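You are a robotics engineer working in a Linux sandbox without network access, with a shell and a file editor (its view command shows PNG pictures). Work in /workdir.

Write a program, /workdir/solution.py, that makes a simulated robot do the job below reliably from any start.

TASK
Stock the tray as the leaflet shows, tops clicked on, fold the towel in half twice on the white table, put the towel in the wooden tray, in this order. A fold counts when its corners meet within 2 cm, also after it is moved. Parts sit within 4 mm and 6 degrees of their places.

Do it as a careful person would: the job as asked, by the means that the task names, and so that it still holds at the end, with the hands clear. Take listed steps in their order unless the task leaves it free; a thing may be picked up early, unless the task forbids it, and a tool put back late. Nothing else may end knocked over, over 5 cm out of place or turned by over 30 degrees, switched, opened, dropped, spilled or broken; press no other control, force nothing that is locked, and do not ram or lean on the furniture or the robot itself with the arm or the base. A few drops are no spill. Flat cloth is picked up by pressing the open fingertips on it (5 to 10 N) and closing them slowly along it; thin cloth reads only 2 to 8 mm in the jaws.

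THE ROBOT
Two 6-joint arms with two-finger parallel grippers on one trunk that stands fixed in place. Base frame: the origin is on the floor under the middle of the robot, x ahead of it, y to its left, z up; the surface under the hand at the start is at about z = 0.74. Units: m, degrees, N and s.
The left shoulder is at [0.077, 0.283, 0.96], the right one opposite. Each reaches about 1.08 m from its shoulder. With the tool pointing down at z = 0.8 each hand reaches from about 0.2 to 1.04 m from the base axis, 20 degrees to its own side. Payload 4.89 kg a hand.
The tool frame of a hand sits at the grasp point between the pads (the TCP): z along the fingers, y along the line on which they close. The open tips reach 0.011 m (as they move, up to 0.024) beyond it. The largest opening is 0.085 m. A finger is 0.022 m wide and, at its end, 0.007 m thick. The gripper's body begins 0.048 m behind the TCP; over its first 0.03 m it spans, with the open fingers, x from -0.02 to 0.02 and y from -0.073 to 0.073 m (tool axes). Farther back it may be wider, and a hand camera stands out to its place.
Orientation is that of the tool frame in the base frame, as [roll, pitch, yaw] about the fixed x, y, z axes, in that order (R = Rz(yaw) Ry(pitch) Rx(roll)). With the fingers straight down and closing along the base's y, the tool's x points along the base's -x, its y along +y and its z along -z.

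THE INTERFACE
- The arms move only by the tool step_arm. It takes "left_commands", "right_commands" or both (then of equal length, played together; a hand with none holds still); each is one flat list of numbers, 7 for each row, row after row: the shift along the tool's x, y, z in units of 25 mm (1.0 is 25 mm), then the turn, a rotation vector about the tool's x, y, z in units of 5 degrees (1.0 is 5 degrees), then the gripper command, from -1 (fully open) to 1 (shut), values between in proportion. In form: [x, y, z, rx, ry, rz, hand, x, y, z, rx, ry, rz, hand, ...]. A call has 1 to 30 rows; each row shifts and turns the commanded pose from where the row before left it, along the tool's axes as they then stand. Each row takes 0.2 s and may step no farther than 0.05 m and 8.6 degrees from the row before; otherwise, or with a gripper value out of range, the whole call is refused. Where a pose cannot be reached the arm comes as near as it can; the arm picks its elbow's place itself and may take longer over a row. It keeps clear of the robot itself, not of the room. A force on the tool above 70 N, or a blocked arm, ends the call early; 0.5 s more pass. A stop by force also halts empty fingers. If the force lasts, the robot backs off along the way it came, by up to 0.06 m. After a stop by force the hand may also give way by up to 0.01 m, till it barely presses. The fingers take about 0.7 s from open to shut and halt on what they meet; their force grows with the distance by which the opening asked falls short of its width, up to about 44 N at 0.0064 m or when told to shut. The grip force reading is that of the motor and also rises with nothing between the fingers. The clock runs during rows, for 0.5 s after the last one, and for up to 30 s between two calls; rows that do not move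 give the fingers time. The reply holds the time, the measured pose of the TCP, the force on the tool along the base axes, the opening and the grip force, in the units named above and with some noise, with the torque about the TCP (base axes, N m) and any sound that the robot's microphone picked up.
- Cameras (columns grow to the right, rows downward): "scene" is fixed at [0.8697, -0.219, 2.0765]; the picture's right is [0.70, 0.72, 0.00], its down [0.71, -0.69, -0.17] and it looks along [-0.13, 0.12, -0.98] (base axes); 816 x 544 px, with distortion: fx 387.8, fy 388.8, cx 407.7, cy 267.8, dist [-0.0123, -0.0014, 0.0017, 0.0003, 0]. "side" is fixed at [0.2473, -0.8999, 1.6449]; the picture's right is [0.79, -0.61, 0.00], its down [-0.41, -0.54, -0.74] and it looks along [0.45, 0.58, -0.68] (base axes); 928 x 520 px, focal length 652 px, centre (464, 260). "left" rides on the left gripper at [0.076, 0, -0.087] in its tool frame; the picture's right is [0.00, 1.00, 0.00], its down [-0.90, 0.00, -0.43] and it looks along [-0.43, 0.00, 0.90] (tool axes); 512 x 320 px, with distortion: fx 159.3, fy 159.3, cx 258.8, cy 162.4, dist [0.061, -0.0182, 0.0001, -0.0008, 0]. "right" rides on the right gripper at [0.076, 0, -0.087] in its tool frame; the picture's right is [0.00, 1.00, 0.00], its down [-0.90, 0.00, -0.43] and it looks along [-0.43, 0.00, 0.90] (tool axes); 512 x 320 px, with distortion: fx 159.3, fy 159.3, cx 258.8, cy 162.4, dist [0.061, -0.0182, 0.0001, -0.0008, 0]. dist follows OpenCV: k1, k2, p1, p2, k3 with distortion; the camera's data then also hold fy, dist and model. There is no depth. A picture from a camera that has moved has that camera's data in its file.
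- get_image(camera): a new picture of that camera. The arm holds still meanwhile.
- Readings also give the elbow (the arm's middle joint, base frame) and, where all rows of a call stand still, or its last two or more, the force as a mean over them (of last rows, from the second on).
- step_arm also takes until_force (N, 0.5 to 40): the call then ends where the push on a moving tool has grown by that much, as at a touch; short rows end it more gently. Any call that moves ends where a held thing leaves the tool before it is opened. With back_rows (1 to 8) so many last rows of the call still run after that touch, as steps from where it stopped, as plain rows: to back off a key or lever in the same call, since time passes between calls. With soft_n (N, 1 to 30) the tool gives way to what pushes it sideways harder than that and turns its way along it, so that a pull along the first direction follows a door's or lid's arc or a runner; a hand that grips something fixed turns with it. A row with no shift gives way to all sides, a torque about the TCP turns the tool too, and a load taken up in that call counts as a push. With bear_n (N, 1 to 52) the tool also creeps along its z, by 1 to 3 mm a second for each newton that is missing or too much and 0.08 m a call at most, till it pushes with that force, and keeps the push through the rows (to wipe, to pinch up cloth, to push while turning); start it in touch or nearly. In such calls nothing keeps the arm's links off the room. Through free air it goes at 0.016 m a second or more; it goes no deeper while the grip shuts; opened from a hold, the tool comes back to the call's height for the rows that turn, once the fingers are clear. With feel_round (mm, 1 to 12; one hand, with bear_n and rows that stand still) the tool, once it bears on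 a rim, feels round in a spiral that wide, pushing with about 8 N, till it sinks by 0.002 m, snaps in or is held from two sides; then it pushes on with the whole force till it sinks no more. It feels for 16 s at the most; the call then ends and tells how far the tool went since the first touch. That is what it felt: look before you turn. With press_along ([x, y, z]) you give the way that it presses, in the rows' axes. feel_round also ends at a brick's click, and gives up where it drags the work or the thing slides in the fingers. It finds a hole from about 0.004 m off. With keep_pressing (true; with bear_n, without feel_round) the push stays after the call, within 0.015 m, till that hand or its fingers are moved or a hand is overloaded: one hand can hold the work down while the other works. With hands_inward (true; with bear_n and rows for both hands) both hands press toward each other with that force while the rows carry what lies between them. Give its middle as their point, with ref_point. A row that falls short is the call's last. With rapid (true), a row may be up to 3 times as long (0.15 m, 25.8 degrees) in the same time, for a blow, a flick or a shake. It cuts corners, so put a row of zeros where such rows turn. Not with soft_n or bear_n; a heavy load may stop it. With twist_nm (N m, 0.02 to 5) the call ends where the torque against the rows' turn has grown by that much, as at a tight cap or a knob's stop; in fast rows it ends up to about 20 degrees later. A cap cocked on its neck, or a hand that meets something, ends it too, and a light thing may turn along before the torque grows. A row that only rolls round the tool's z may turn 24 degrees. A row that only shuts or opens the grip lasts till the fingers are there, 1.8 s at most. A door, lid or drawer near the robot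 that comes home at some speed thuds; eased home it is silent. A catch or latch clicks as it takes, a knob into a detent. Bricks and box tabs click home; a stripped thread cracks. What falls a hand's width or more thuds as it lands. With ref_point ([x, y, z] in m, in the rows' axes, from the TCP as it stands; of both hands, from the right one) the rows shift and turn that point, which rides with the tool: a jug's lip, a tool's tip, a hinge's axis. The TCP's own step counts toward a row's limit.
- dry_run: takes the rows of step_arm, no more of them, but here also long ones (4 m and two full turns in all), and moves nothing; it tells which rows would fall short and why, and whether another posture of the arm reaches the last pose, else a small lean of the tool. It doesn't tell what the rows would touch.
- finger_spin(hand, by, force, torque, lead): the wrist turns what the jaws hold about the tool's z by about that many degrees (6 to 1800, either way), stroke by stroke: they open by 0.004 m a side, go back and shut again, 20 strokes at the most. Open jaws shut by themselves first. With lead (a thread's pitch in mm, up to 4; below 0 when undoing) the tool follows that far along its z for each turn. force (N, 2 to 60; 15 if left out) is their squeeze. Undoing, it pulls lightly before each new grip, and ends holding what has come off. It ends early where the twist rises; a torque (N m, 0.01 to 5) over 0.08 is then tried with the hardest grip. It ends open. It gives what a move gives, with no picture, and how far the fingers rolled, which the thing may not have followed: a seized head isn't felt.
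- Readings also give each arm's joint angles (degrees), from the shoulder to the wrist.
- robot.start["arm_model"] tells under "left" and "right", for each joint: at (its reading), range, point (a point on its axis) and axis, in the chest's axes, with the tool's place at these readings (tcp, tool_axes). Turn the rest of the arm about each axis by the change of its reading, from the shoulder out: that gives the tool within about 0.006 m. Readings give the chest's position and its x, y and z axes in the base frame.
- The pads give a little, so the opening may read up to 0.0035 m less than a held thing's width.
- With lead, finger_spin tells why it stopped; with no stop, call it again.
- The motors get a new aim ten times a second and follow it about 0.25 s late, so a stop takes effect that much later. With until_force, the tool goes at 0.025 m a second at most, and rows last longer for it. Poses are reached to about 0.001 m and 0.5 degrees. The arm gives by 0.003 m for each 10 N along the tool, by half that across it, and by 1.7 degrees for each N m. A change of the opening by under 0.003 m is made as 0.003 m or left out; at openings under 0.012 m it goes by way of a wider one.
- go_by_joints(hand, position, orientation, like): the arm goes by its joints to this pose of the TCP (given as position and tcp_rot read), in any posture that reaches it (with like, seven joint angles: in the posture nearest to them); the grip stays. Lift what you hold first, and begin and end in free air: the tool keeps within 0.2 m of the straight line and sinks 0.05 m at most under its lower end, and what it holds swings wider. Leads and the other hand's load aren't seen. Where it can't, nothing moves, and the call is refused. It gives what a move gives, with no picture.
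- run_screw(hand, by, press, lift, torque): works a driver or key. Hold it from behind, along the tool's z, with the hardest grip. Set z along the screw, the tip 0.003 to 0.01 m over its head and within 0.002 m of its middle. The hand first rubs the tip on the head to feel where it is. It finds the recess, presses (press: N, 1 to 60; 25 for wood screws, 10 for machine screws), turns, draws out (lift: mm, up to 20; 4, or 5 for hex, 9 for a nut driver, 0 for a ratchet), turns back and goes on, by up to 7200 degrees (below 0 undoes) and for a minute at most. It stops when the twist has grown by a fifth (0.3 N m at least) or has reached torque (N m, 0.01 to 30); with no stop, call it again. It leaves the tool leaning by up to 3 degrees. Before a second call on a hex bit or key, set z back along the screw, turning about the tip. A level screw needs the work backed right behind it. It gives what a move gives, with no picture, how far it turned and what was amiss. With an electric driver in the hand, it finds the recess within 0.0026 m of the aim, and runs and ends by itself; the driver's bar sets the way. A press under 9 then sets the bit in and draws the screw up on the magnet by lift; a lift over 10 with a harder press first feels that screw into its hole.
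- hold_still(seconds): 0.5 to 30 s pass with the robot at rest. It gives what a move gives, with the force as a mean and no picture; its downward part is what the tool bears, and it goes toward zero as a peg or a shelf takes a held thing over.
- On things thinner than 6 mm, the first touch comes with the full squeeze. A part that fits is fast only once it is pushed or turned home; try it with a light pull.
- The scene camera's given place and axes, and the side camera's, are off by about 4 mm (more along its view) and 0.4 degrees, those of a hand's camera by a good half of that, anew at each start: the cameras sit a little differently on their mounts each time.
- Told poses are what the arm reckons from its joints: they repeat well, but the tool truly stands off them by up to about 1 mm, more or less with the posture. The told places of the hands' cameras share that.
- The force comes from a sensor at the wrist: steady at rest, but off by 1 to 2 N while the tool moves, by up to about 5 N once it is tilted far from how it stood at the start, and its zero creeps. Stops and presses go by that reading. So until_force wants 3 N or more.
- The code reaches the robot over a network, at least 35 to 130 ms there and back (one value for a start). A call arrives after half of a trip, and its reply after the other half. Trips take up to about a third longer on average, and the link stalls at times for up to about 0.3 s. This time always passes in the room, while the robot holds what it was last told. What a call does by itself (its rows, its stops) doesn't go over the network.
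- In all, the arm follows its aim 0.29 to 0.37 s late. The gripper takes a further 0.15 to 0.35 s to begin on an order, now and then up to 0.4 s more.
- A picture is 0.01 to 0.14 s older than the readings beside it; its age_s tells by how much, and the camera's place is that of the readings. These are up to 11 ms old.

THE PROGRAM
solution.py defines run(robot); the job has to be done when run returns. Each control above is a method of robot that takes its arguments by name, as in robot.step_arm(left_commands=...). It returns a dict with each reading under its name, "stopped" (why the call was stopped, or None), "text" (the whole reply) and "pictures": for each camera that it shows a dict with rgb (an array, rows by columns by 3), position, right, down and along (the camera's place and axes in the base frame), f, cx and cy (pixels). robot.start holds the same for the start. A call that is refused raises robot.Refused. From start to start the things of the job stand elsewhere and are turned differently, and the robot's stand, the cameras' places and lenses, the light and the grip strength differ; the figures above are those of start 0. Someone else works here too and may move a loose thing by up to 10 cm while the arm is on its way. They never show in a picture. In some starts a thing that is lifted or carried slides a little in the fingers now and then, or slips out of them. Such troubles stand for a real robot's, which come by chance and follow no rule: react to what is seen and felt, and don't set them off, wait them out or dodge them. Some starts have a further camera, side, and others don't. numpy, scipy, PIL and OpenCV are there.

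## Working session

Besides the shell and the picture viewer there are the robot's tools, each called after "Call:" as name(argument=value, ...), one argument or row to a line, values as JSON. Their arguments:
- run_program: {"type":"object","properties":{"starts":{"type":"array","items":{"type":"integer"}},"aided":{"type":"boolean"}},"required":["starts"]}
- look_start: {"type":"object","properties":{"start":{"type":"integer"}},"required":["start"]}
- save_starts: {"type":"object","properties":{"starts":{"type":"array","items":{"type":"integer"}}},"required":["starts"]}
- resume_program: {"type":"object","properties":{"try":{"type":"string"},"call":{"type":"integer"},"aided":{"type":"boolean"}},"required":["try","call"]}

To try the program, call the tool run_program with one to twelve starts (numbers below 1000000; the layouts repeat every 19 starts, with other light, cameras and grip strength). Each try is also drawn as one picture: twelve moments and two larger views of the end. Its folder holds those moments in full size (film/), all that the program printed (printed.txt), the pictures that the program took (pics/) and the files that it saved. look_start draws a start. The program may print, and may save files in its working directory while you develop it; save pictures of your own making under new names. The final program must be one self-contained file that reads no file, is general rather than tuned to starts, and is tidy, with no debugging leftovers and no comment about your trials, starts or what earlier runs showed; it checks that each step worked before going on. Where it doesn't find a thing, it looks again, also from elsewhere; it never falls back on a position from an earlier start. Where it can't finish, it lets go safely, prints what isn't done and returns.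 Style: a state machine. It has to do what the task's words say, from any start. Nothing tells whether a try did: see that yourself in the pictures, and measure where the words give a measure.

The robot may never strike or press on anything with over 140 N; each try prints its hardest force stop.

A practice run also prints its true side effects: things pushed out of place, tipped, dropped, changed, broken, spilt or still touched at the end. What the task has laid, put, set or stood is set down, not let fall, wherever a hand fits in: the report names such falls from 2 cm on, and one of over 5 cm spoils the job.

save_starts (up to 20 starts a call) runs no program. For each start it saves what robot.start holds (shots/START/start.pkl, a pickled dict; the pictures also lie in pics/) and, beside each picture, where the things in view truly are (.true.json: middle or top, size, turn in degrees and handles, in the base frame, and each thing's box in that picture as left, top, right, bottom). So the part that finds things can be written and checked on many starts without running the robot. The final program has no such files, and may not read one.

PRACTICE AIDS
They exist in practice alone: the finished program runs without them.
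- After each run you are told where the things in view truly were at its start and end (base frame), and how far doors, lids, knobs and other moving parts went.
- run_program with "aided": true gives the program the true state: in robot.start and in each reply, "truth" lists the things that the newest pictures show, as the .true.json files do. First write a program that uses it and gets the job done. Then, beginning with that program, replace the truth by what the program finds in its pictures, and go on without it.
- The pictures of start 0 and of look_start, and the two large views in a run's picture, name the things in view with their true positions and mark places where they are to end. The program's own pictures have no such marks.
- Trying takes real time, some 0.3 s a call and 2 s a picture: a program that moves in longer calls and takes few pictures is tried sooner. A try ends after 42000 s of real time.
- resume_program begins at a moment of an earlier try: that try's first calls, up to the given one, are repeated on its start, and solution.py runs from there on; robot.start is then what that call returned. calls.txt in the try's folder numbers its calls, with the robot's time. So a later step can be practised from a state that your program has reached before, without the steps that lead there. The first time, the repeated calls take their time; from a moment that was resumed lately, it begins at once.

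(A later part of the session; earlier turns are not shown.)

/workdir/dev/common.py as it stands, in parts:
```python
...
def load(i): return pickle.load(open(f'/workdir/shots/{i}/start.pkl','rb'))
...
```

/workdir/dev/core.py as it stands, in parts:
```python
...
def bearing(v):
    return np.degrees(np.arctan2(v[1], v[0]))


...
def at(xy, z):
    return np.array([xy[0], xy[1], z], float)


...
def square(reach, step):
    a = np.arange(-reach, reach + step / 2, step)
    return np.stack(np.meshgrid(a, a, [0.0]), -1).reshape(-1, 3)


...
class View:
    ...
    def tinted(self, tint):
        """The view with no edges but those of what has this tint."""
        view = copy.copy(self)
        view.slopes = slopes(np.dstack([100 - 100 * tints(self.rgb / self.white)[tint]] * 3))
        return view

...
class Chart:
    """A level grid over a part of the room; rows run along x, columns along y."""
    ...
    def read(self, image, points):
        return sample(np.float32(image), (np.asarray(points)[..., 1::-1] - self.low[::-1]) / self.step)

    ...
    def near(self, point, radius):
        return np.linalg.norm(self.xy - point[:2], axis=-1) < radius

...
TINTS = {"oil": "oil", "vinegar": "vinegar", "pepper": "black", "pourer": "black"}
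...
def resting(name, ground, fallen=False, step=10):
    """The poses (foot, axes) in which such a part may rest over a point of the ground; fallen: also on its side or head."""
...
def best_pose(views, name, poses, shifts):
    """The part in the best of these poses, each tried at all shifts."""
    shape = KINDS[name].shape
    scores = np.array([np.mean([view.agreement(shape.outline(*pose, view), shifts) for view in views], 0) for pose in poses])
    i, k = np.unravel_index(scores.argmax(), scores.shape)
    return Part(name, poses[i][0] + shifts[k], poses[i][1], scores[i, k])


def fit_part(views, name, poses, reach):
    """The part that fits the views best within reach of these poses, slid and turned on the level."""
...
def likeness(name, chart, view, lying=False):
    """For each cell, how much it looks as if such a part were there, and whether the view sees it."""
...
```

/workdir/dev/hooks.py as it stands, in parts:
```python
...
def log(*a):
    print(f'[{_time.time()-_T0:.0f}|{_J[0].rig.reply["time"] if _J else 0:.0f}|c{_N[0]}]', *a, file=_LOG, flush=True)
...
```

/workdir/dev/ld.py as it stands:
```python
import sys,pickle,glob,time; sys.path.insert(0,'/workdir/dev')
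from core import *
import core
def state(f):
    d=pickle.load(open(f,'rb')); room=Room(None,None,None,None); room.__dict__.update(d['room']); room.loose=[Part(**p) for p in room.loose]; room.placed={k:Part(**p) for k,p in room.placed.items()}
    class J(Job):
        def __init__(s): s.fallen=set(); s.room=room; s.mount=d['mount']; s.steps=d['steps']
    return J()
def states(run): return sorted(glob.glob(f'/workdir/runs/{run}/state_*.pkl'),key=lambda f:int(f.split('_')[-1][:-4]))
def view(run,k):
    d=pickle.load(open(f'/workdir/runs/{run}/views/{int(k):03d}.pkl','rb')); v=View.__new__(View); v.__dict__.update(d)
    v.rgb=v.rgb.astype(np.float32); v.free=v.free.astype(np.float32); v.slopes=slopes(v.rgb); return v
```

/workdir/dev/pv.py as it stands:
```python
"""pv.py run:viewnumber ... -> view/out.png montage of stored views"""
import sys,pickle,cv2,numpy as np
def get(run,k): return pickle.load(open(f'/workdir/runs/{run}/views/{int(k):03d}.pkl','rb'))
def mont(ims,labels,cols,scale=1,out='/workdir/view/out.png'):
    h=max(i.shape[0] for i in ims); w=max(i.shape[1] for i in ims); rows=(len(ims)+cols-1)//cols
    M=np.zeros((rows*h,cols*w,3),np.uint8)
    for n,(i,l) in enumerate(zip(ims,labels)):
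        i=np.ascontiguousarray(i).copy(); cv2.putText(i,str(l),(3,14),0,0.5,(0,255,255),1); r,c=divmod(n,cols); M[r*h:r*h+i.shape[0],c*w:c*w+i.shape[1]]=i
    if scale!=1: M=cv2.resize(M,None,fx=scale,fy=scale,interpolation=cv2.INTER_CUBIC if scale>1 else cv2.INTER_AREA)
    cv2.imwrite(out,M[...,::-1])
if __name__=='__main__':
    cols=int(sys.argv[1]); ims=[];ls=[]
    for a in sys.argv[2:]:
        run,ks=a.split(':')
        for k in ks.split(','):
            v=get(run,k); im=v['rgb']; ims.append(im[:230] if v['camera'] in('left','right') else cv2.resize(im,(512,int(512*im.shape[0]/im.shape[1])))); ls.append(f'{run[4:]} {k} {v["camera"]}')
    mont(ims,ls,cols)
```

View /workdir/view/out.png

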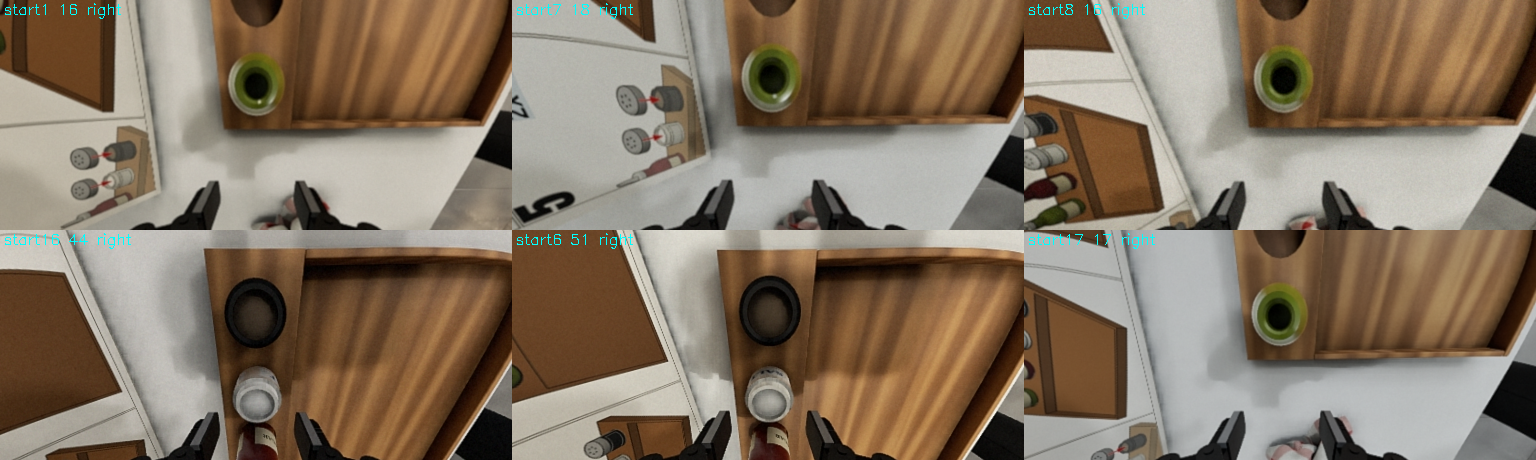

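```bash
cd /workdir && cat > dev/t_chk.py <<'E'
import sys,re; sys.path.insert(0,'/workdir/dev')
from ld import *
import os
for d in sorted(glob.glob('/workdir/runs/012_start*')+glob.glob('/workdir/runs/007_start*')):
    run=d.split('/')[-1]; L=open(d+'/log.txt').read().split('\n'); k=None
    for l in L:
        m=re.search(r'view (\d+) right',l)
        if m: k=m.group(1)
        m=re.search(r'examine right (oil|vinegar|salt|pepper) \w+ \[([-\d.]+), ([-\d.]+), 746.0\]',l)
        if m and os.path.exists(f'{d}/views/{int(k):03d}.pkl'):
            name=m.group(1); foot=np.array([float(m.group(2)),float(m.group(3)),746])/1000
            try: v=view(run,k)
            except Exception as e: continue
            if not hasattr(v,'white'): continue
            T=[t for t in v.truth if t['name'].startswith(name) and 'centre' in t]
            out=[]
            for f in (foot, foot+[0,-.066,0]):
                p=fit_part([v],name,[(f,np.eye(3))],.008); s=f'{p.score:.2f}'
                if f is foot and T: s+=str(np.round((p.foot-T[0]['centre'])[:2]*1000,1))
                if name in TINTS:
                    p=best_pose([v.tinted(TINTS[name])],name,[(f,np.eye(3))],square(.008,.001)); s+=f' t{p.score:.2f}'
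                    ch=Chart(f-.05,f+.05,.002); lk=likeness(name,ch,v)[0]; s+=f' l{lk[ch.near(f,.004)].max():.2f}'
                out.append(s)
            print(run,name,' | '.join(out))
E
python dev/t_chk.py | sort -k2,2 -s
```

```text
007_start1 oil 0.36[-0.8  0.2] t0.28 l0.73 | 0.00 t0.00 l0.00
007_start10 oil 0.28[-0.7 -1.1] t0.29 l0.84 | 0.00 t0.00 l0.00
007_start13 oil 0.36[-0.5 -0.5] t0.29 l0.68 | 0.00 t0.00 l0.00
007_start14 oil 0.49[0.3 0.3] t0.29 l0.87 | 0.00 t0.00 l0.00
007_start3 oil 0.45[-0.6  0. ] t0.25 l0.71 | 0.00 t0.00 l0.00
007_start4 oil 0.19[6.2 0.7] t0.24 l0.79 | 0.00 t0.00 l0.00
007_start5 oil 0.42[0.1 0.6] t0.28 l0.66 | 0.00 t0.00 l0.00
007_start6 oil 0.46[ 0.2 -0.2] t0.31 l0.91 | 0.00 t0.00 l0.00
007_start7 oil 0.37[-0.1 -0.6] t0.30 l0.86 | 0.00 t0.00 l0.00
007_start8 oil 0.33[-1.4  0.2] t0.24 l0.70 | 0.00 t0.00 l0.00
007_start9 oil 0.44[ 0.6 -0.4] t0.28 l0.85 | 0.00 t0.00 l0.00
012_start0 oil 0.40[-0.3 -0. ] t0.28 l0.75 | 0.00 t0.00 l0.00
012_start1 oil 0.35[-1.1 -0.4] t0.26 l0.73 | 0.00 t0.00 l0.00
012_start10 oil 0.31[-1.5 -0.7] t0.28 l0.82 | 0.00 t0.00 l0.00
012_start12 oil 0.44[-1.9 -0.1] t0.27 l0.84 | 0.00 t0.00 l0.00
012_start13 oil 0.35[-0.1 -0.1] t0.24 l0.68 | 0.00 t0.00 l0.00
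012_start16 oil 0.46[-0.   0.1] t0.24 l0.67 | 0.00 t0.00 l0.00
012_start17 oil 0.37[-0.4 -0.1] t0.26 l0.74 | 0.00 t0.00 l0.00
012_start3 oil 0.44[-0.5  0.3] t0.25 l0.71 | 0.00 t0.00 l0.00
012_start6 oil 0.47[-1.1 -0.2] t0.34 l0.88 | 0.00 t0.00 l0.00
012_start7 oil 0.38[-1.1 -1.2] t0.28 l0.86 | 0.00 t0.00 l0.00
012_start8 oil 0.33[-0.8  0.4] t0.27 l0.69 | 0.00 t0.00 l0.00
007_start1 pepper 0.31[3.1 4.2] t0.60 l0.71 | 0.07 t0.00 l0.27
007_start13 pepper 0.32[-0.3 -0.1] t0.57 l0.71 | 0.00 t0.00 l0.20
007_start14 pepper 0.34[2.3 3.8] t0.51 l0.47 | 0.00 t0.00 l0.20
007_start3 pepper 0.30[3.5 4.2] t0.66 l0.47 | 0.00 t0.00 l0.20
007_start4 pepper 0.30[1.6 6.1] t0.65 l0.51 | 0.00 t0.00 l0.24
007_start5 pepper 0.28[3.  4.7] t0.52 l0.74 | 0.00 t0.00 l0.24
007_start7 pepper 0.31[2.3 2.4] t0.55 l0.63 | 0.00 t0.00 l0.15
007_start8 pepper 0.32[1.7 4.3] t0.56 l0.61 | 0.00 t0.00 l0.20
007_start9 pepper 0.27[1.3 4. ] t0.49 l0.68 | 0.00 t0.00 l0.20
012_start0 pepper 0.30[1.3 4.8] t0.56 l0.76 | 0.10 t0.00 l0.27
012_start16 pepper 0.27[1.7 5.5] t0.49 l0.79 | 0.00 t0.00 l0.24
012_start3 pepper 0.30[1.6 4.1] t0.69 l0.48 | 0.00 t0.00 l0.20
012_start6 pepper 0.30[3.  3.7] t0.47 l0.75 | 0.00 t0.00 l0.24
007_start1 salt 0.72[-0.6  1. ] | 0.16
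007_start13 salt 0.66[-0.3 -0.2] | 0.12
007_start14 salt 0.68[ 0.7 -0.4] | 0.09
007_start3 salt 0.68[0.3 0.5] | 0.11
007_start4 salt 0.69[-0.7 -0. ] | 0.13
007_start5 salt 0.71[0.1 0.1] | 0.13
007_start6 salt 0.69[-0.6 -0.9] | 0.13
007_start7 salt 0.66[-0.4 -0.8] | 0.10
007_start8 salt 0.68[-0.6  0.8] | 0.12
007_start9 salt 0.68[-0.1  0.2] | 0.12
012_start0 salt 0.70[-0.9  0.4] | 0.17
012_start16 salt 0.70[0.1 0.8] | 0.15
012_start3 salt 0.66[ 0.2 -0.3] | 0.11
012_start6 salt 0.69[ 0.5 -1.2] | 0.15
007_start1 vinegar 0.46[-0.3  0.3] t0.27 l0.76 | 0.00 t0.00 l-0.00
007_start10 vinegar 0.44[-0.4 -0.5] t0.27 l0.78 | 0.00 t0.00 l0.00
007_start13 vinegar 0.47[-0.3 -0.4] t0.26 l0.78 | 0.00 t0.00 l0.00
007_start14 vinegar 0.61[-0.6 -0.5] t0.30 l0.88 | 0.00 t0.00 l0.00
007_start3 vinegar 0.53[-0.5 -0. ] t0.28 l0.99 | 0.00 t0.00 l0.00
007_start4 vinegar 0.51[-1.   0.7] t0.30 l0.89 | 0.00 t0.00 l0.00
007_start5 vinegar 0.55[-0.   0.3] t0.25 l0.75 | 0.00 t0.00 l0.00
007_start6 vinegar 0.53[-0.  -0.6] t0.27 l0.77 | 0.00 t0.00 l0.00
007_start7 vinegar 0.51[-0.5 -0.4] t0.29 l0.83 | 0.00 t0.00 l0.00
007_start8 vinegar 0.52[-1.6  0.8] t0.26 l0.77 | 0.00 t0.00 l0.00
007_start9 vinegar 0.54[-0.3 -0.3] t0.30 l0.93 | 0.00 t0.00 l0.00
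012_start0 vinegar 0.54[-0.5  0.1] t0.27 l0.87 | 0.00 t0.00 l0.00
012_start12 vinegar 0.56[-1. -0.] t0.28 l0.98 | 0.00 t0.00 l0.00
012_start16 vinegar 0.53[-0.1  0.1] t0.25 l0.70 | 0.00 t0.00 l0.00
012_start3 vinegar 0.51[-0.1 -0. ] t0.27 l0.93 | 0.00 t0.00 l0.00
012_start6 vinegar 0.53[-0.8 -0.9] t0.24 l0.83 | 0.00 t0.00 l0.00
```

```bash
cd /workdir && for s in 2 0 6; do echo == $s; grep -n -B7 -A2 "left the tool" runs/012_start$s/log.txt | grep -v TROUBLE | grep -v "STATE\|view" | cut -c1-230; done
```

```text
== 2
28-[61|27|c23]     step_arm 13  L [612.8, 403.4, 885.7] F[0.2, -0.6, 0.1] w60.5 
30-[62|38|c24]   examine left oil True [556.8, 452.3, 740.0] dir 0 score 0.64 err [1.8, 0.3, 0.0] tilt 0
31-[64|38|c25]     step_arm 8  L [555.1, 451.7, 882.0] F[0.1, -0.9, 0.1] w57.3 
32-[68|41|c26]     step_arm 17 {'until_force': 6} L [555.0, 451.6, 808.4] F[-0.4, -1.3, 0.8] w57.3 
33-[71|45|c27]     step_arm 1  L [555.1, 451.8, 808.6] F[-0.5, -0.6, 0.5] w42.1 
35:[74|47|c28]     step_arm 24  L [559.8, 376.8, 908.2] F[-0.1, -0.9, 0.2] w0.0 ['stopped in row 6 (left hand): the held thing left the tool; the commanded pose is now the measured one']
== 0
28-[61|26|c23]     step_arm 14  L [625.4, 433.7, 885.8] F[0.1, 0.1, 0.1] w60.3 
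30-[62|37|c24]   examine left oil True [551.9, 448.2, 740.0] dir 0 score 0.73 err [-1.1, 2.2, 0.0] tilt 0
31-[64|37|c25]     step_arm 5  L [551.7, 448.0, 881.6] F[0.2, 0.2, 0.3] w57.1 
32-[67|39|c26]     step_arm 17 {'until_force': 6} L [552.2, 448.0, 806.6] F[-0.3, 0.2, 0.6] w57.1 
33-[70|43|c27]     step_arm 1  L [551.9, 448.2, 806.8] F[0.3, 0.0, 0.6] w42.0 
35:[74|45|c28]     step_arm 25  L [545.3, 376.5, 905.7] F[0.0, 0.8, 0.1] w0.0 ['stopped in row 6 (left hand): the held thing left the tool; the commanded pose is now the measured one']
--
153-[272|221|c111]     step_arm 11  R [514.4, -212.9, 810.5] F[-0.6, -0.3, 0.5] w60.9 
155-[273|224|c112]   examine right pourer True [482.9, -137.7, 752.1] dir -68 score 0.53 err [-0.2, -0.6, -0.7] tilt 94
156-[275|224|c113]     step_arm 7  R [500.8, -180.7, 803.0] F[-0.7, -0.2, 1.4] w24.9 
157-[277|226|c114]     step_arm 9 {'until_force': 6} R [501.4, -180.8, 766.5] F[-0.9, 0.5, 1.3] w24.9 
158-[278|229|c115]     step_arm 1  R [501.4, -180.8, 766.6] F[-0.7, 0.6, 1.3] w7.2 
160:[282|230|c116]     step_arm 26  R [502.2, -181.3, 920.6] F[-0.7, 0.5, 0.9] w0.0 ['stopped in row 5 (right hand): the held thing left the tool; the commanded pose is now the measured one']
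--
361-[582|493|c258]     step_arm 3  L [914.7, 213.6, 794.1] F[-0.7, 0.2, 0.5] w60.3 
363-[583|494|c259]   examine left top True [838.9, 215.7, 740.0] dir 0 score 0.74 err [-0.1, 1.7, 0.5] tilt 0
364-[584|494|c260]     step_arm 3  L [839.1, 215.4, 796.7] F[-0.5, 0.1, 0.3] w60.3 
365-[586|496|c261]     step_arm 8 {'until_force': 6} L [838.3, 215.8, 764.9] F[-0.3, -0.3, 1.4] w60.3 
366-[588|498|c262]     step_arm 1  L [838.4, 215.8, 765.1] F[-0.4, -0.1, 1.2] w41.2 
368:[594|500|c263]     step_arm 14  L [614.5, -130.9, 785.2] F[-0.7, 0.5, 0.8] w27.3 ['stopped in row 14 (left hand): the held thing left the tool; the commanded pose is now the measured one']
371-[595|504|c264]     step_arm 2  L [613.6, -129.8, 785.1] F[-0.6, 0.2, 0.7] w0.0 
== 6
43-[91|57|c33]     step_arm 15  R [662.9, -7.3, 884.8] F[-0.7, -0.2, -0.4] w60.0 
45-[91|61|c34]   examine right oil True [645.0, -79.9, 740.0] dir 0 score 0.71 err [0.0, 0.1, 0.0] tilt 0
46-[93|61|c35]     step_arm 3  R [645.5, -79.4, 882.5] F[-0.3, -0.2, -0.4] w57.1 
47-[96|62|c36]     step_arm 17 {'until_force': 6} R [645.5, -79.6, 807.5] F[-0.2, -0.3, 0.2] w57.1 
48-[99|66|c37]     step_arm 1  R [645.9, -79.4, 807.8] F[-0.3, -0.6, 2.9] w42.0 
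50:[101|68|c38]     step_arm 10  R [730.5, -145.8, 867.4] F[-0.3, -0.1, -0.6] w8.4 ['stopped in row 6 (right hand): the held thing left the tool; the commanded pose is now the measured one']
--
262-[450|380|c186]     step_arm 15  R [664.2, -7.1, 844.6] F[-0.2, -1.1, 0.3] w60.4 
264-[451|384|c187]   examine right pepper True [644.1, -79.9, 740.0] dir 0 score 0.54 err [-0.9, 0.1, 0.0] tilt 0
265-[452|384|c188]     step_arm 3  R [644.0, -80.1, 840.4] F[0.1, -0.3, 0.1] w57.1 
266-[454|385|c189]     step_arm 11 {'until_force': 6} R [643.7, -80.2, 792.1] F[0.4, -0.5, 0.3] w57.1 
267-[457|388|c190]     step_arm 1  R [643.8, -80.1, 792.4] F[0.3, -0.4, 0.7] w41.5 
269:[459|390|c191]     step_arm 17  R [655.2, -163.5, 872.2] F[0.2, 0.0, 0.5] w14.9 ['stopped in row 6 (right hand): the held thing left the tool; the commanded pose is now the measured one']
```

View /workdir/runs/012_start2/film.png

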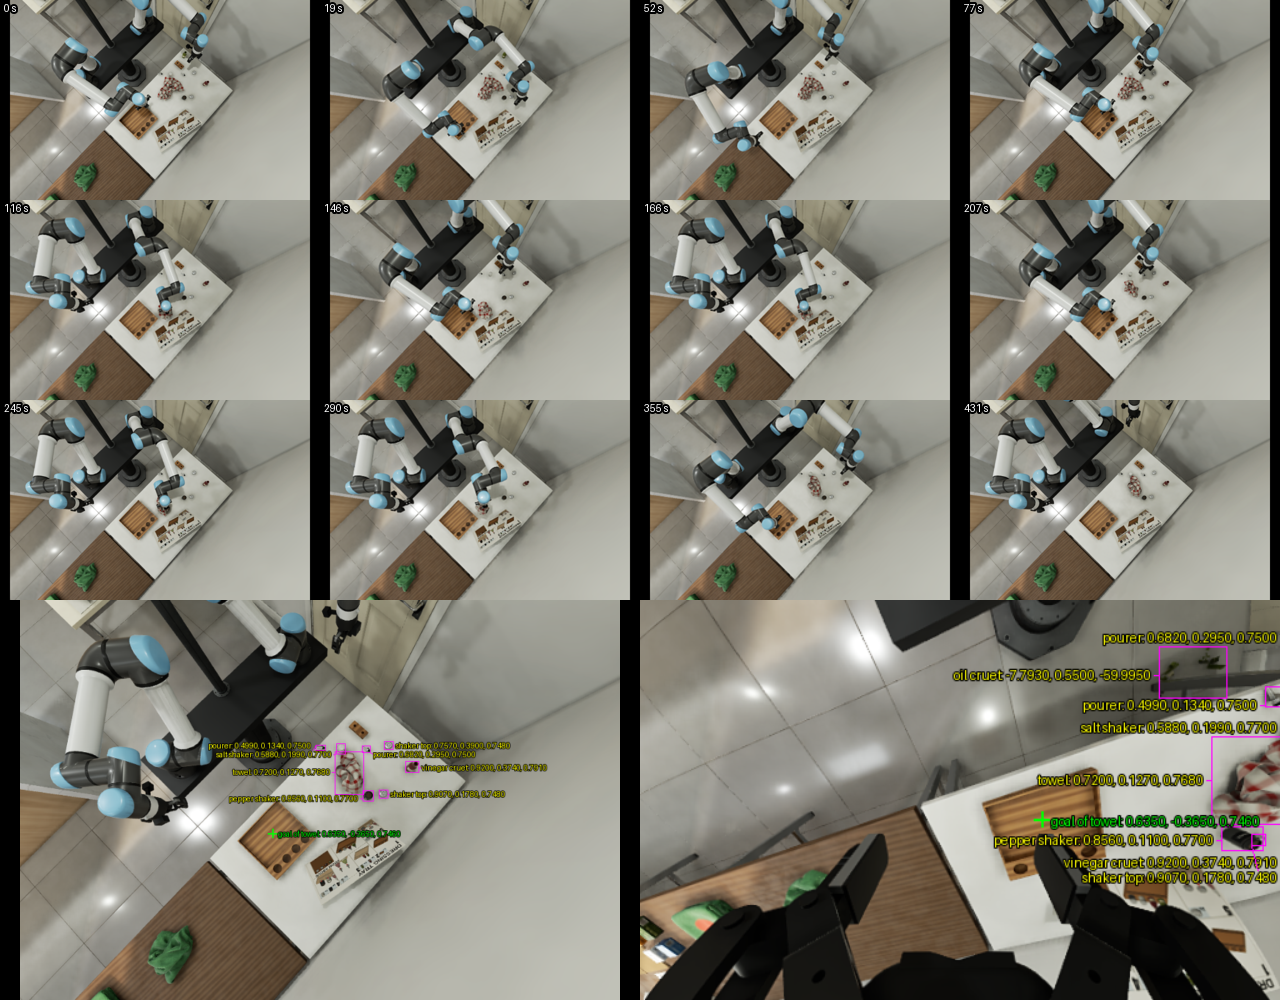

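```bash
cd /workdir && awk -F'|c' '{split($2,a,"]"); if (a[1]>=146 && a[1]<=158) print}' runs/012_start3/log.txt | cut -c1-200; echo ...; grep -E "inventory" runs/012_start3/log.txt | head -3 | cut -c1-420; echo ...;  awk -F'|c' '{split($2,a,"]"); if (a[1]>=176 && a[1]<=255) print}' runs/012_start3/log.txt | grep -E "examine|lower|STATE (fit|check)|bear_n|feel|heard" | cut -c1-220
```

```text
[378|310|c146]     step_arm 2  R [721.4, -447.4, 798.2] F[-0.5, -0.1, 0.7] w58.8 
[378|312|c146] STATE check [('salt', 2)]
[379|312|c147]     step_arm 1  R [721.9, -447.7, 837.8] F[-0.3, -0.3, -0.4] w58.8 
[380|313|c148]     step_arm 3  R [721.2, -371.7, 864.6] F[-0.4, -0.8, 1.0] w58.8 
[380|314|c149]     view 26 right
[380|314|c149]   examine right salt True [721.3, -448.4, 746.0] dir 0 score 0.66 err [0.3, -0.4, 0.0] tilt 0
[380|314|c149] STATE choose [('pepper', 3)]
[381|314|c149] STATE fetch [('pepper', 3)]
[383|314|c150]     step_arm 11  L [579.5, 364.9, 846.1] F[0.2, -0.8, 0.0] w58.8 
[384|317|c151]     view 27 left
[384|317|c151]   examine left pepper True [507.1, 386.5, 740.0] dir 0 score 0.73 err [0.1, 1.5, 0.0] tilt 0
[386|317|c152]     step_arm 6  L [505.5, 385.9, 839.7] F[0.1, -0.8, 0.1] w58.8 
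[388|320|c153]     step_arm 11 {'until_force': 6} L [505.9, 386.1, 794.7] F[-0.4, -0.7, 0.4] w58.8 
[389|322|c154]     step_arm 1  L [505.9, 386.1, 794.8] F[-0.3, -0.9, 0.5] w0.0 
[391|324|c155]     step_arm 1  L [505.9, 386.1, 794.8] F[-0.5, -1.1, 0.1] w58.8 
[391|326|c155] TROUBLE in fetch the pepper is not in the jaws
[391|326|c155] STATE recover [('pepper', 3)]
[391|326|c155] STATE survey [('pepper', 3)]
[392|326|c156]     step_arm 1  L [505.9, 385.8, 815.2] F[-1.0, -0.7, -0.9] w58.8 
[395|327|c157]     step_arm 12  L [583.5, 340.1, 960.4] F[-0.6, -0.9, -0.6] w85.3 R [613.9, -619.9, 959.3] F[-0.1, -0.1, 1.1] w85.3 
[395|330|c158]     view 28 left
...
[54|26|c22]   inventory [('oil', [581.0, 153.3], 0.66), ('vinegar', [509.9, 204.4], 0.66), ('pepper', [506.7, 387.1], 0.85), ('top', [816.2, 173.0], 0.64), ('top', [817.1, 329.1], 0.52), ('salt', [927.1, 135.6], 0.36), ('pourer', [597.1, 411.3], 0.58), ('pourer', [449.3, 185.1], 0.59)] tray [ 0.6196 -0.4149 -0.0685] table [ 0.7849 -0.1199] {'left': [3.1, 1.3, 1.1, 2.8, 1.3, -1.2], 'right': [4.3, 4.3, -2.8, -1.5, -3.5
[412|345|c174]   inventory [('pepper', [570.6, 392.6], 0.83), ('top', [816.2, 173.1], 0.63), ('top', [817.1, 329.2], 0.55)] tray [ 0.6196 -0.4149 -0.0685] table [ 0.7849 -0.1199] {'left': [3.1, 1.3, 1.1, 2.8, 1.3, -1.2], 'right': [4.3, 4.3, -2.8, -1.5, -3.5, 1.1], 'scene': [0.6, -1.1, -1.5, 8.1, 2.0, -0.5], 'side': [0.0, 0.0, 0.0, 0.0, 0.0, 0.0]}
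[634|530|c271]   inventory [('top', [713.8, -575.9], 0.45)] tray [ 0.6196 -0.4149 -0.0685] table [ 0.7849 -0.1199] {'left': [3.1, 1.3, 1.1, 2.8, 1.3, -1.2], 'right': [4.3, 4.3, -2.8, -1.5, -3.5, 1.1], 'scene': [0.6, -1.1, -1.5, 8.1, 2.0, -0.5], 'side': [0.0, 0.0, 0.0, 0.0, 0.0, 0.0]}
...
[418|351|c176]   examine left pepper True [570.1, 391.6, 740.0] dir 0 score 0.71 err [1.1, 0.6, 0.0] tilt 0
[437|367|c182]   lower 0.7
[448|379|c187]   examine right pepper True [684.3, -179.9, 740.0] dir 0 score 0.74 err [0.3, 0.1, 0.0] tilt 0
[454|385|c190] STATE fit [('pepper', 3)]
[467|394|c194]   lower 0.2
[468|396|c195] STATE check [('pepper', 3)]
[470|398|c198]   examine right pepper True [721.7, -514.6, 746.0] dir 0 score 0.36 err [-0.3, -0.6, 0.0] tilt 0
[474|403|c200]   examine left top True [816.6, 173.5, 740.0] dir 0 score 0.74 err [0.6, 1.5, 0.5] tilt 0
[490|415|c206]   lower -0.5
[499|425|c210]   examine right top True [685.0, -179.7, 740.0] dir 0 score 0.75 err [-0.0, 0.3, 0.5] tilt 0
[504|431|c213] STATE fit [('top', 2)]
[517|439|c217]   lower 2.6
[524|439|c218]     step_arm 12 {'bear_n': 20} R [721.9, -448.4, 821.4] F[-2.2, 0.7, 18.1] w42.2 
[528|445|c220] STATE check [('top', 2)]
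[535|452|c225]   lower 1.7
[540|452|c226]     step_arm 12 {'bear_n': 30} R [721.6, -448.3, 839.4] F[-7.9, 1.4, 30.9] w0.0 ['heard: snap']
[547|461|c229]   examine left top True [817.2, 329.8, 740.0] dir 0 score 0.75 err [1.2, 1.8, 0.5] tilt 0
[565|475|c235]   lower -0.0
[578|484|c239]   examine right top True [684.9, -179.8, 740.0] dir 0 score 0.74 err [-0.1, 0.2, 0.5] tilt 0
[583|490|c242] STATE fit [('top', 3)]
[594|497|c245]   lower 8.3
[600|497|c246]     step_arm 12 {'bear_n': 20} R [721.5, -513.8, 803.2] F[-0.4, -0.9, 6.6] w41.5 
[605|503|c248] STATE check [('top', 3)]
[614|512|c253]   lower -8.7
```

```bash
cd /workdir && grep -v -E "step_arm|view" runs/012_start12/log.txt | awk -F'|c' '{split($2,a,"]"); if (a[1]>=60 && a[1]<=140) print}' | cut -c1-260 | grep -v "STATE choose"; echo; grep -v -E "step_arm|view" runs/012_start0/log.txt | grep -B4 "not where" | grep -v STATE | cut -c1-330
```

```text
[161|123|c62]   lower -0.4
[163|124|c63] STATE check [('vinegar', 1)]
[165|127|c66]   examine right vinegar True [719.9, -382.1, 746.0] dir 0 score 0.55 err [-1.1, -0.1, 0.0] tilt 0
[165|127|c66] STATE fetch [('pourer', 0)]
[170|131|c68]   examine left pourer True [803.8, 276.9, 752.1] dir -155 score 0.52 err [-0.7, 0.9, 0.3] tilt 94
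[175|137|c71] STATE hand_over [('pourer', 0)]
[192|151|c75]   lower 0.4
[194|152|c76] STATE pick [('pourer', 0)]
[204|163|c80]   examine right pourer True [701.2, -217.2, 752.1] dir 73 score 0.52 err [-1.4, 0.7, -0.7] tilt 94
[210|169|c83] STATE fit [('pourer', 0)]
[227|180|c87]   lower 1.5
[245|191|c92] STATE check [('pourer', 0)]
[245|191|c92] STATE make_room [('pourer', 1)]
[245|191|c92] STATE fetch [('pourer', 1)]
[248|195|c94]   examine left top True [492.6, 388.2, 740.0] dir 0 score 0.71 err [-0.4, 1.2, 0.5] tilt 0
[255|202|c97] STATE hand_over [('pourer', 1)]
[276|217|c103]   lower 0.3
[278|219|c104] STATE make_room [('pourer', 1)]
[278|219|c104] STATE fetch [('pourer', 1)]
[283|224|c107]   examine left pepper True [494.5, 218.9, 740.0] dir 0 score 0.63 err [-0.5, 1.9, 0.0] tilt 0
[289|231|c110] STATE hand_over [('pourer', 1)]
[301|239|c113]   lower 0.2
[303|241|c114] STATE make_room [('pourer', 1)]
[303|241|c114] TROUBLE in make_room there is no room to take the pourer
[303|241|c114] STATE recover [('pourer', 1)]
[303|241|c114] STATE survey [('pourer', 1)]
[337|270|c136]   examine left top True [846.0, 373.3, 740.0] dir 0 score 0.73 err [-0.0, 1.3, 0.5] tilt 0
[339|272|c138]   examine left salt True [630.3, 334.5, 740.0] dir 0 score 0.55 err [-0.7, 1.5, 0.0] tilt 0
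[339|272|c138]   inventory [('pepper', [542.9, -218.7], 0.84), ('top', [723.1, -200.5], 0.45), ('top', [846.0, 373.3], 0.73), ('salt', [630.3, 334.5], 0.55), ('pourer', [463.3, 336.8], 0.51)] tray [ 0.6182 -0.4149 -0.1515] table [ 0.7838 -0.1196] {'left': [2.3
[339|272|c138] STATE make_room [('pourer', 1)]
[339|272|c138] TROUBLE in make_room there is no room to take the pourer
[339|272|c138] STATE recover [('pourer', 1)]
[339|272|c138] STATE survey [('pourer', 1)]

[375|308|c161]   examine left pourer False [668.5, 350.3, 752.1] dir 162 score 0.60 err [-1.2, 1.2, 0.3] tilt 94
[375|308|c161] TROUBLE in fetch the pourer is not where it was
--
[619|526|c284]   inventory [('top', [729.0, 231.5], 0.69), ('top', [606.4, -135.9], 0.47)] tray [ 0.5688 -0.3644 -0.055 ] table [ 0.7342 -0.0697] {'left': [1.2, -1.2, -2.8, 0.2, -1.0, 0.9], 'right': [-0.3, 2.2, -6.8, -0.3, 0.8, 3.6], 'scene': [4.4, 0.6, 4.7, -0.9, 0.6, -4.9], 'side': [0.0, 0.0, 0.0, 0.0, 0.0, 0.0]}
[627|536|c288]   examine right top False [606.4, -135.9, 740.0] dir 0 score 0.47 err [88.4, 20.1, 0.5] tilt 0
[627|536|c288] TROUBLE in pick the top is not where it was
```

```bash
cd /workdir && cat > dev/tr.py <<'E'
"""tr.py run -> when things truly moved (by view)"""
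import sys,pickle,glob,numpy as np,re
run=sys.argv[1]; names=sys.argv[2:]
calls={int(m.group(2)):m.group(1) for m in re.finditer(r'\|c(\d+)\]\s+view (\d+)',open(f'/workdir/runs/{run}/log.txt').read())}
last={}
for f in sorted(glob.glob(f'/workdir/runs/{run}/views/*.pkl')):
    d=pickle.load(open(f,'rb')); k=int(f[-7:-4])
    for t in d['truth'] or []:
        if 'centre' in t and any(n in t['name'] for n in names):
            c=np.array(t['centre']); L=last.setdefault(t['name'],[])
            if not any(np.linalg.norm(c-o)<.002 for o in L): L.append(c); print('view',k,'call',calls.get(k),t['name'],c,t.get('yaw'),t.get('tilt'))
E
python dev/tr.py 012_start3 tray pepper top | head -20;  awk -F'|c' '{split($2,a,"]"); if (a[1]>=220 && a[1]<=254) print}' runs/012_start3/log.txt | grep -v "STATE\|view"| cut -c1-170
```

```text
view 1 call 2 pepper shaker [0.507 0.385 0.77 ] 2.0 0
view 1 call 2 shaker top [0.816 0.172 0.748] 141.0 0
view 1 call 2 shaker top [0.816 0.328 0.748] 159.0 0
view 3 call 6 wooden tray [ 0.619 -0.415  0.753] -90.0 0
view 28 call 158 pepper shaker [0.569 0.391 0.77 ] 3.0 0
view 39 call 187 pepper shaker [ 0.684 -0.18   0.77 ] 3.0 0
view 40 call 198 pepper shaker [ 0.722 -0.514  0.776] 18.0 0
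view 42 call 210 shaker top [ 0.685 -0.18   0.748] 140.0 0
view 43 call 229 shaker top [ 0.722 -0.448  0.807] 155.0 0
view 44 call 239 pepper shaker [ 0.726 -0.49   0.776] 20.0 0
view 44 call 239 shaker top [ 0.724 -0.424  0.807] 157.0 0
view 44 call 239 wooden tray [ 0.62  -0.394  0.753] -88.0 0
view 45 call 256 pepper shaker [ 0.726 -0.488  0.776] 20.0 0
view 45 call 256 shaker top [ 0.712 -0.575  0.749] 180.0 180
view 57 call 310 shaker top [ 0.722 -0.575  0.749] 14.0 180
view 69 call 368 shaker top [ 0.724 -0.58   0.749] -144.0 180
view 81 call 421 shaker top [ 0.715 -0.557  0.749] 35.0 180
[528|443|c220]     step_arm 2  R [722.2, -448.9, 821.3] F[0.0, -0.2, 0.9] w58.8 
[529|445|c221]     step_arm 2  R [720.5, -448.2, 862.4] F[0.4, -0.6, 0.6] w58.8 
[530|446|c222]     step_arm 4  R [722.0, -448.6, 889.3] F[0.0, 0.1, 0.3] w0.0 
[532|448|c223]     step_arm 4  R [721.2, -448.5, 852.8] F[-0.5, 0.5, 1.1] w0.0 
[533|449|c224]     step_arm 3 {'until_force': 5} R [721.3, -448.3, 843.2] F[-0.3, -0.1, 1.5] w0.0 
[535|451|c225]     step_arm 10 {'until_force': 4} R [721.6, -448.3, 840.7] F[0.0, 0.5, 2.0] w0.0 
[535|452|c225]   lower 1.7
[540|452|c226]     step_arm 12 {'bear_n': 30} R [721.6, -448.3, 839.4] F[-7.9, 1.4, 30.9] w0.0 ['heard: snap']
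[541|455|c227]     step_arm 2  R [721.3, -448.3, 875.9] F[0.0, -0.5, 1.2] w0.0 
[546|456|c228]     step_arm 16  L [893.1, 329.1, 792.4] F[-0.4, -0.8, -0.1] w60.5 
[547|461|c229]   examine left top True [817.2, 329.8, 740.0] dir 0 score 0.75 err [1.2, 1.8, 0.5] tilt 0
[548|461|c230]     step_arm 3  L [816.8, 330.1, 797.6] F[-0.4, -0.5, 0.0] w60.5 
[550|462|c231]     step_arm 8 {'until_force': 6} L [816.9, 330.9, 765.2] F[-0.7, -1.2, -0.1] w60.5 
[553|465|c232]     step_arm 1  L [816.9, 330.9, 765.4] F[-0.4, -1.3, 0.1] w41.5 
[560|467|c233]     step_arm 18  L [683.5, -180.2, 785.9] F[-0.4, -0.1, -0.1] w41.5 
[562|471|c234]     step_arm 4 {'until_force': 5} L [685.0, -179.7, 769.6] F[-1.0, -0.5, 0.0] w41.5 
[565|473|c235]     step_arm 10 {'until_force': 4} L [685.3, -180.1, 765.4] F[-0.6, -1.1, 0.3] w41.5 
[565|475|c235]   lower -0.0
[568|475|c236]     step_arm 2  L [685.2, -180.1, 765.4] F[-0.4, -0.6, 0.0] w57.5 
[574|476|c237]     step_arm 18  L [359.5, 418.8, 1151.2] F[-0.6, -0.8, -0.5] w57.5 
[577|482|c238]     step_arm 9  R [711.3, -108.4, 792.9] F[-0.1, -0.2, 0.4] w59.8 
[578|484|c239]   examine right top True [684.9, -179.8, 740.0] dir 0 score 0.74 err [-0.1, 0.2, 0.5] tilt 0
[579|484|c240]     step_arm 3  R [685.2, -180.7, 796.8] F[-0.3, -0.2, 0.6] w59.8 
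[581|486|c241]     step_arm 8 {'until_force': 6} R [685.3, -179.5, 765.3] F[-0.2, 0.2, 2.0] w59.8 
[583|488|c242]     step_arm 1  R [685.3, -179.4, 765.5] F[-0.2, 0.0, 2.0] w41.5 
[590|490|c243]     step_arm 16  R [720.9, -514.5, 852.5] F[-0.1, 0.7, 0.3] w41.5 
[591|494|c244]     step_arm 3  R [721.8, -513.8, 840.8] F[0.4, -0.1, 0.7] w41.5 
[594|496|c245]     step_arm 3 {'until_force': 5} R [722.2, -514.2, 830.8] F[0.0, -0.1, 0.5] w41.5 
[594|497|c245]   lower 8.3
[600|497|c246]     step_arm 12 {'bear_n': 20} R [721.5, -513.8, 803.2] F[-0.4, -0.9, 6.6] w41.5 
[602|500|c247]     step_arm 1  R [721.5, -513.8, 803.2] F[-0.1, -0.8, 6.8] w41.5 
[605|501|c248]     step_arm 2  R [721.4, -513.7, 803.1] F[0.4, -0.6, 1.4] w57.1 
[606|503|c249]     step_arm 2  R [721.2, -513.6, 851.5] F[0.0, -0.5, 0.9] w57.1 
[608|504|c250]     step_arm 4  R [721.9, -514.8, 888.5] F[-0.3, -0.1, 0.1] w0.0 
[609|506|c251]     step_arm 4  R [721.7, -514.6, 853.5] F[0.0, -0.1, 1.1] w0.0 
[611|508|c252]     step_arm 3 {'until_force': 5} R [721.9, -515.0, 842.9] F[-0.7, 0.2, 1.7] w0.0 
[614|509|c253]     step_arm 9 {'until_force': 4} R [722.1, -514.4, 830.3] F[-0.6, 0.2, 2.6] w0.0 
[614|512|c253]   lower -8.7
[615|512|c254]     step_arm 2  R [721.7, -514.2, 879.6] F[0.1, 0.3, 0.8] w0.0 
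[615|513|c254] TROUBLE in check the top is not fast in its place
```

```bash
cd /workdir && grep -E "c16[01]\]" runs/012_start0/log.txt | cut -c1-200 | head; python dev/tr.py 012_start0 pourer top oil; k=$(grep -E "c161\] +view" runs/012_start0/log.txt | awk '{print $3}'); python dev/pv.py 2 012_start0:$k
```

```text
[374|305|c160]     step_arm 12  L [734.9, 328.7, 808.9] F[-0.7, 0.0, 0.6] w60.0 
[375|308|c161]     view 45 left
[375|308|c161]   examine left pourer False [668.5, 350.3, 752.1] dir 162 score 0.60 err [-1.2, 1.2, 0.3] tilt 94
[375|308|c161] TROUBLE in fetch the pourer is not where it was
[375|308|c161] STATE recover [('pourer', 1)]
[375|308|c161] STATE survey [('pourer', 1)]
view 1 call 2 oil cruet [0.553 0.446 0.791] 141.0 0
view 1 call 2 pourer [0.645 0.357 0.75 ] 96.0 94
view 1 call 2 pourer [0.764 0.329 0.75 ] 135.0 94
view 1 call 2 shaker top [0.839 0.214 0.748] 27.0 0
view 1 call 2 shaker top [0.73  0.23  0.748] 170.0 0
view 1 call 2 pourer holder [0.484 0.345 0.75 ] -90.0 0
view 15 call 30 oil cruet [0.469 0.535 0.761] 175.0 90
view 26 call 60 oil cruet [ 0.494 -0.153  0.761] 162.0 90
view 27 call 71 oil cruet [ 0.67  -0.266  0.797] 171.0 0
view 32 call 112 pourer [ 0.493 -0.161  0.751] -150.0 94
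view 33 call 118 pourer [ 0.519 -0.198  0.751] -132.0 94
view 44 call 147 pourer [ 0.499 -0.16   0.75 ] -127.0 94
view 45 call 161 pourer [ 0.67  -0.266  0.862] -173.0 0
view 46 call 164 oil cruet [ 0.669 -0.273  0.8  ] 171.0 11
view 46 call 164 pourer [ 0.668 -0.286  0.864] -172.0 11
view 57 call 193 pourer [ 0.617 -0.122  0.751] -3.0 94
view 58 call 207 pourer [ 0.672 -0.332  0.862] -162.0 0
view 65 call 268 shaker top [ 0.607 -0.137  0.748] 25.0 0
view 75 call 288 shaker top [ 0.518 -0.156  0.748] 22.0 0
```

View /workdir/view/out.png

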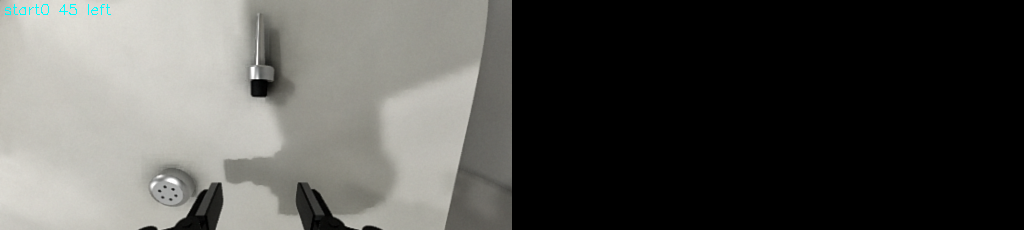

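```bash
cd /workdir && awk -F'|c' '{split($2,a,"]"); if (a[1]>=151 && a[1]<=168) print}' runs/012_start0/log.txt | grep -v "STATE"| cut -c1-190; python dev/pv.py 3 012_start0:46,47,49; cat > /tmp/a.py <<'E'
import sys; sys.path.insert(0,'/workdir/dev')
from ld import *
v=view('012_start0',45); pt=np.array([.6685,.3503,.7521])
p=fit_part([v],'pourer',resting('pourer',at([.663,.352],.74)),.004); print(p.score,p.foot,bearing(p.axes[:,2]))
E
python /tmp/a.py; grep -h "examine .* pourer" runs/0{07,12}_*/log.txt | grep -o "score [0-9.]*" | sort | uniq -c | tr '\n' ' '
```

```text
[348|283|c151]     step_arm 25  R [650.8, -264.7, 912.5] F[0.7, 2.2, 3.5] w7.2 
[349|290|c152]     step_arm 3  R [651.5, -267.1, 901.6] F[0.2, 2.4, 3.0] w7.2 
[352|291|c153]     step_arm 4 {'until_force': 5} R [651.6, -265.3, 885.1] F[0.2, 2.1, 3.3] w7.2 
[354|292|c154]     step_arm 9 {'until_force': 4} R [651.7, -265.6, 883.4] F[0.2, 2.6, 3.7] w7.2 
[354|294|c154]   lower 1.5
[360|294|c155]     step_arm 12 {'bear_n': 20} R [651.6, -265.4, 882.9] F[0.3, 1.9, 19.8] w7.2 
[361|297|c156]     step_arm 1  R [651.7, -265.4, 882.9] F[0.3, 2.2, 20.1] w7.2 
[367|298|c157]     step_arm 12 {'bear_n': 35} R [651.5, -265.6, 880.7] F[0.4, 2.2, 32.8] w7.2 ['heard: snap']
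[368|301|c158]     step_arm 1  R [651.5, -265.6, 880.7] F[-0.1, 2.4, 34.3] w7.2 
[372|302|c159]     step_arm 2  R [651.6, -266.1, 880.7] F[0.1, 2.8, 2.9] w22.9 
[374|305|c160]     step_arm 12  L [734.9, 328.7, 808.9] F[-0.7, 0.0, 0.6] w60.0 
[375|308|c161]     view 45 left
[375|308|c161]   examine left pourer False [668.5, 350.3, 752.1] dir 162 score 0.60 err [-1.2, 1.2, 0.3] tilt 94
[375|308|c161] TROUBLE in fetch the pourer is not where it was
[377|308|c162]     step_arm 8  L [534.2, 390.5, 960.3] F[0.1, -0.3, 0.3] w84.7 R [566.0, -568.4, 949.2] F[-0.5, -0.1, -0.1] w85.3 
[378|310|c163]     step_arm 3  L [534.3, 390.5, 960.2] F[0.0, -0.1, 0.3] w84.7 R [565.8, -568.5, 948.4] F[-0.5, -0.2, -0.1] w85.3 
[379|312|c164]     view 46 left
[379|312|c165]     view 47 right
[381|312|c166]     step_arm 6  L [714.4, 390.9, 959.1] F[-0.4, 0.0, 0.3] w84.7 R [584.8, -369.1, 959.9] F[-0.4, 0.1, 0.2] w85.3 
[381|314|c167]     view 48 left
[382|314|c168]     view 49 right
0.5373831380305063 [0.66922442 0.35055288 0.75211854] 159.99999999983999
      1 score 0.00       1 score 0.29       1 score 0.31       1 score 0.35       1 score 0.43       2 score 0.46       2 score 0.49       2 score 0.50      12 score 0.51      21 score 0.52       7 score 0.53       7 score 0.54       7 score 0.55       3 score 0.56       7 score 0.57       7 score 0.58       2 score 0.59       6 score 0.60       1 score 0.61       2 score 0.62       1 score 0.63 
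```

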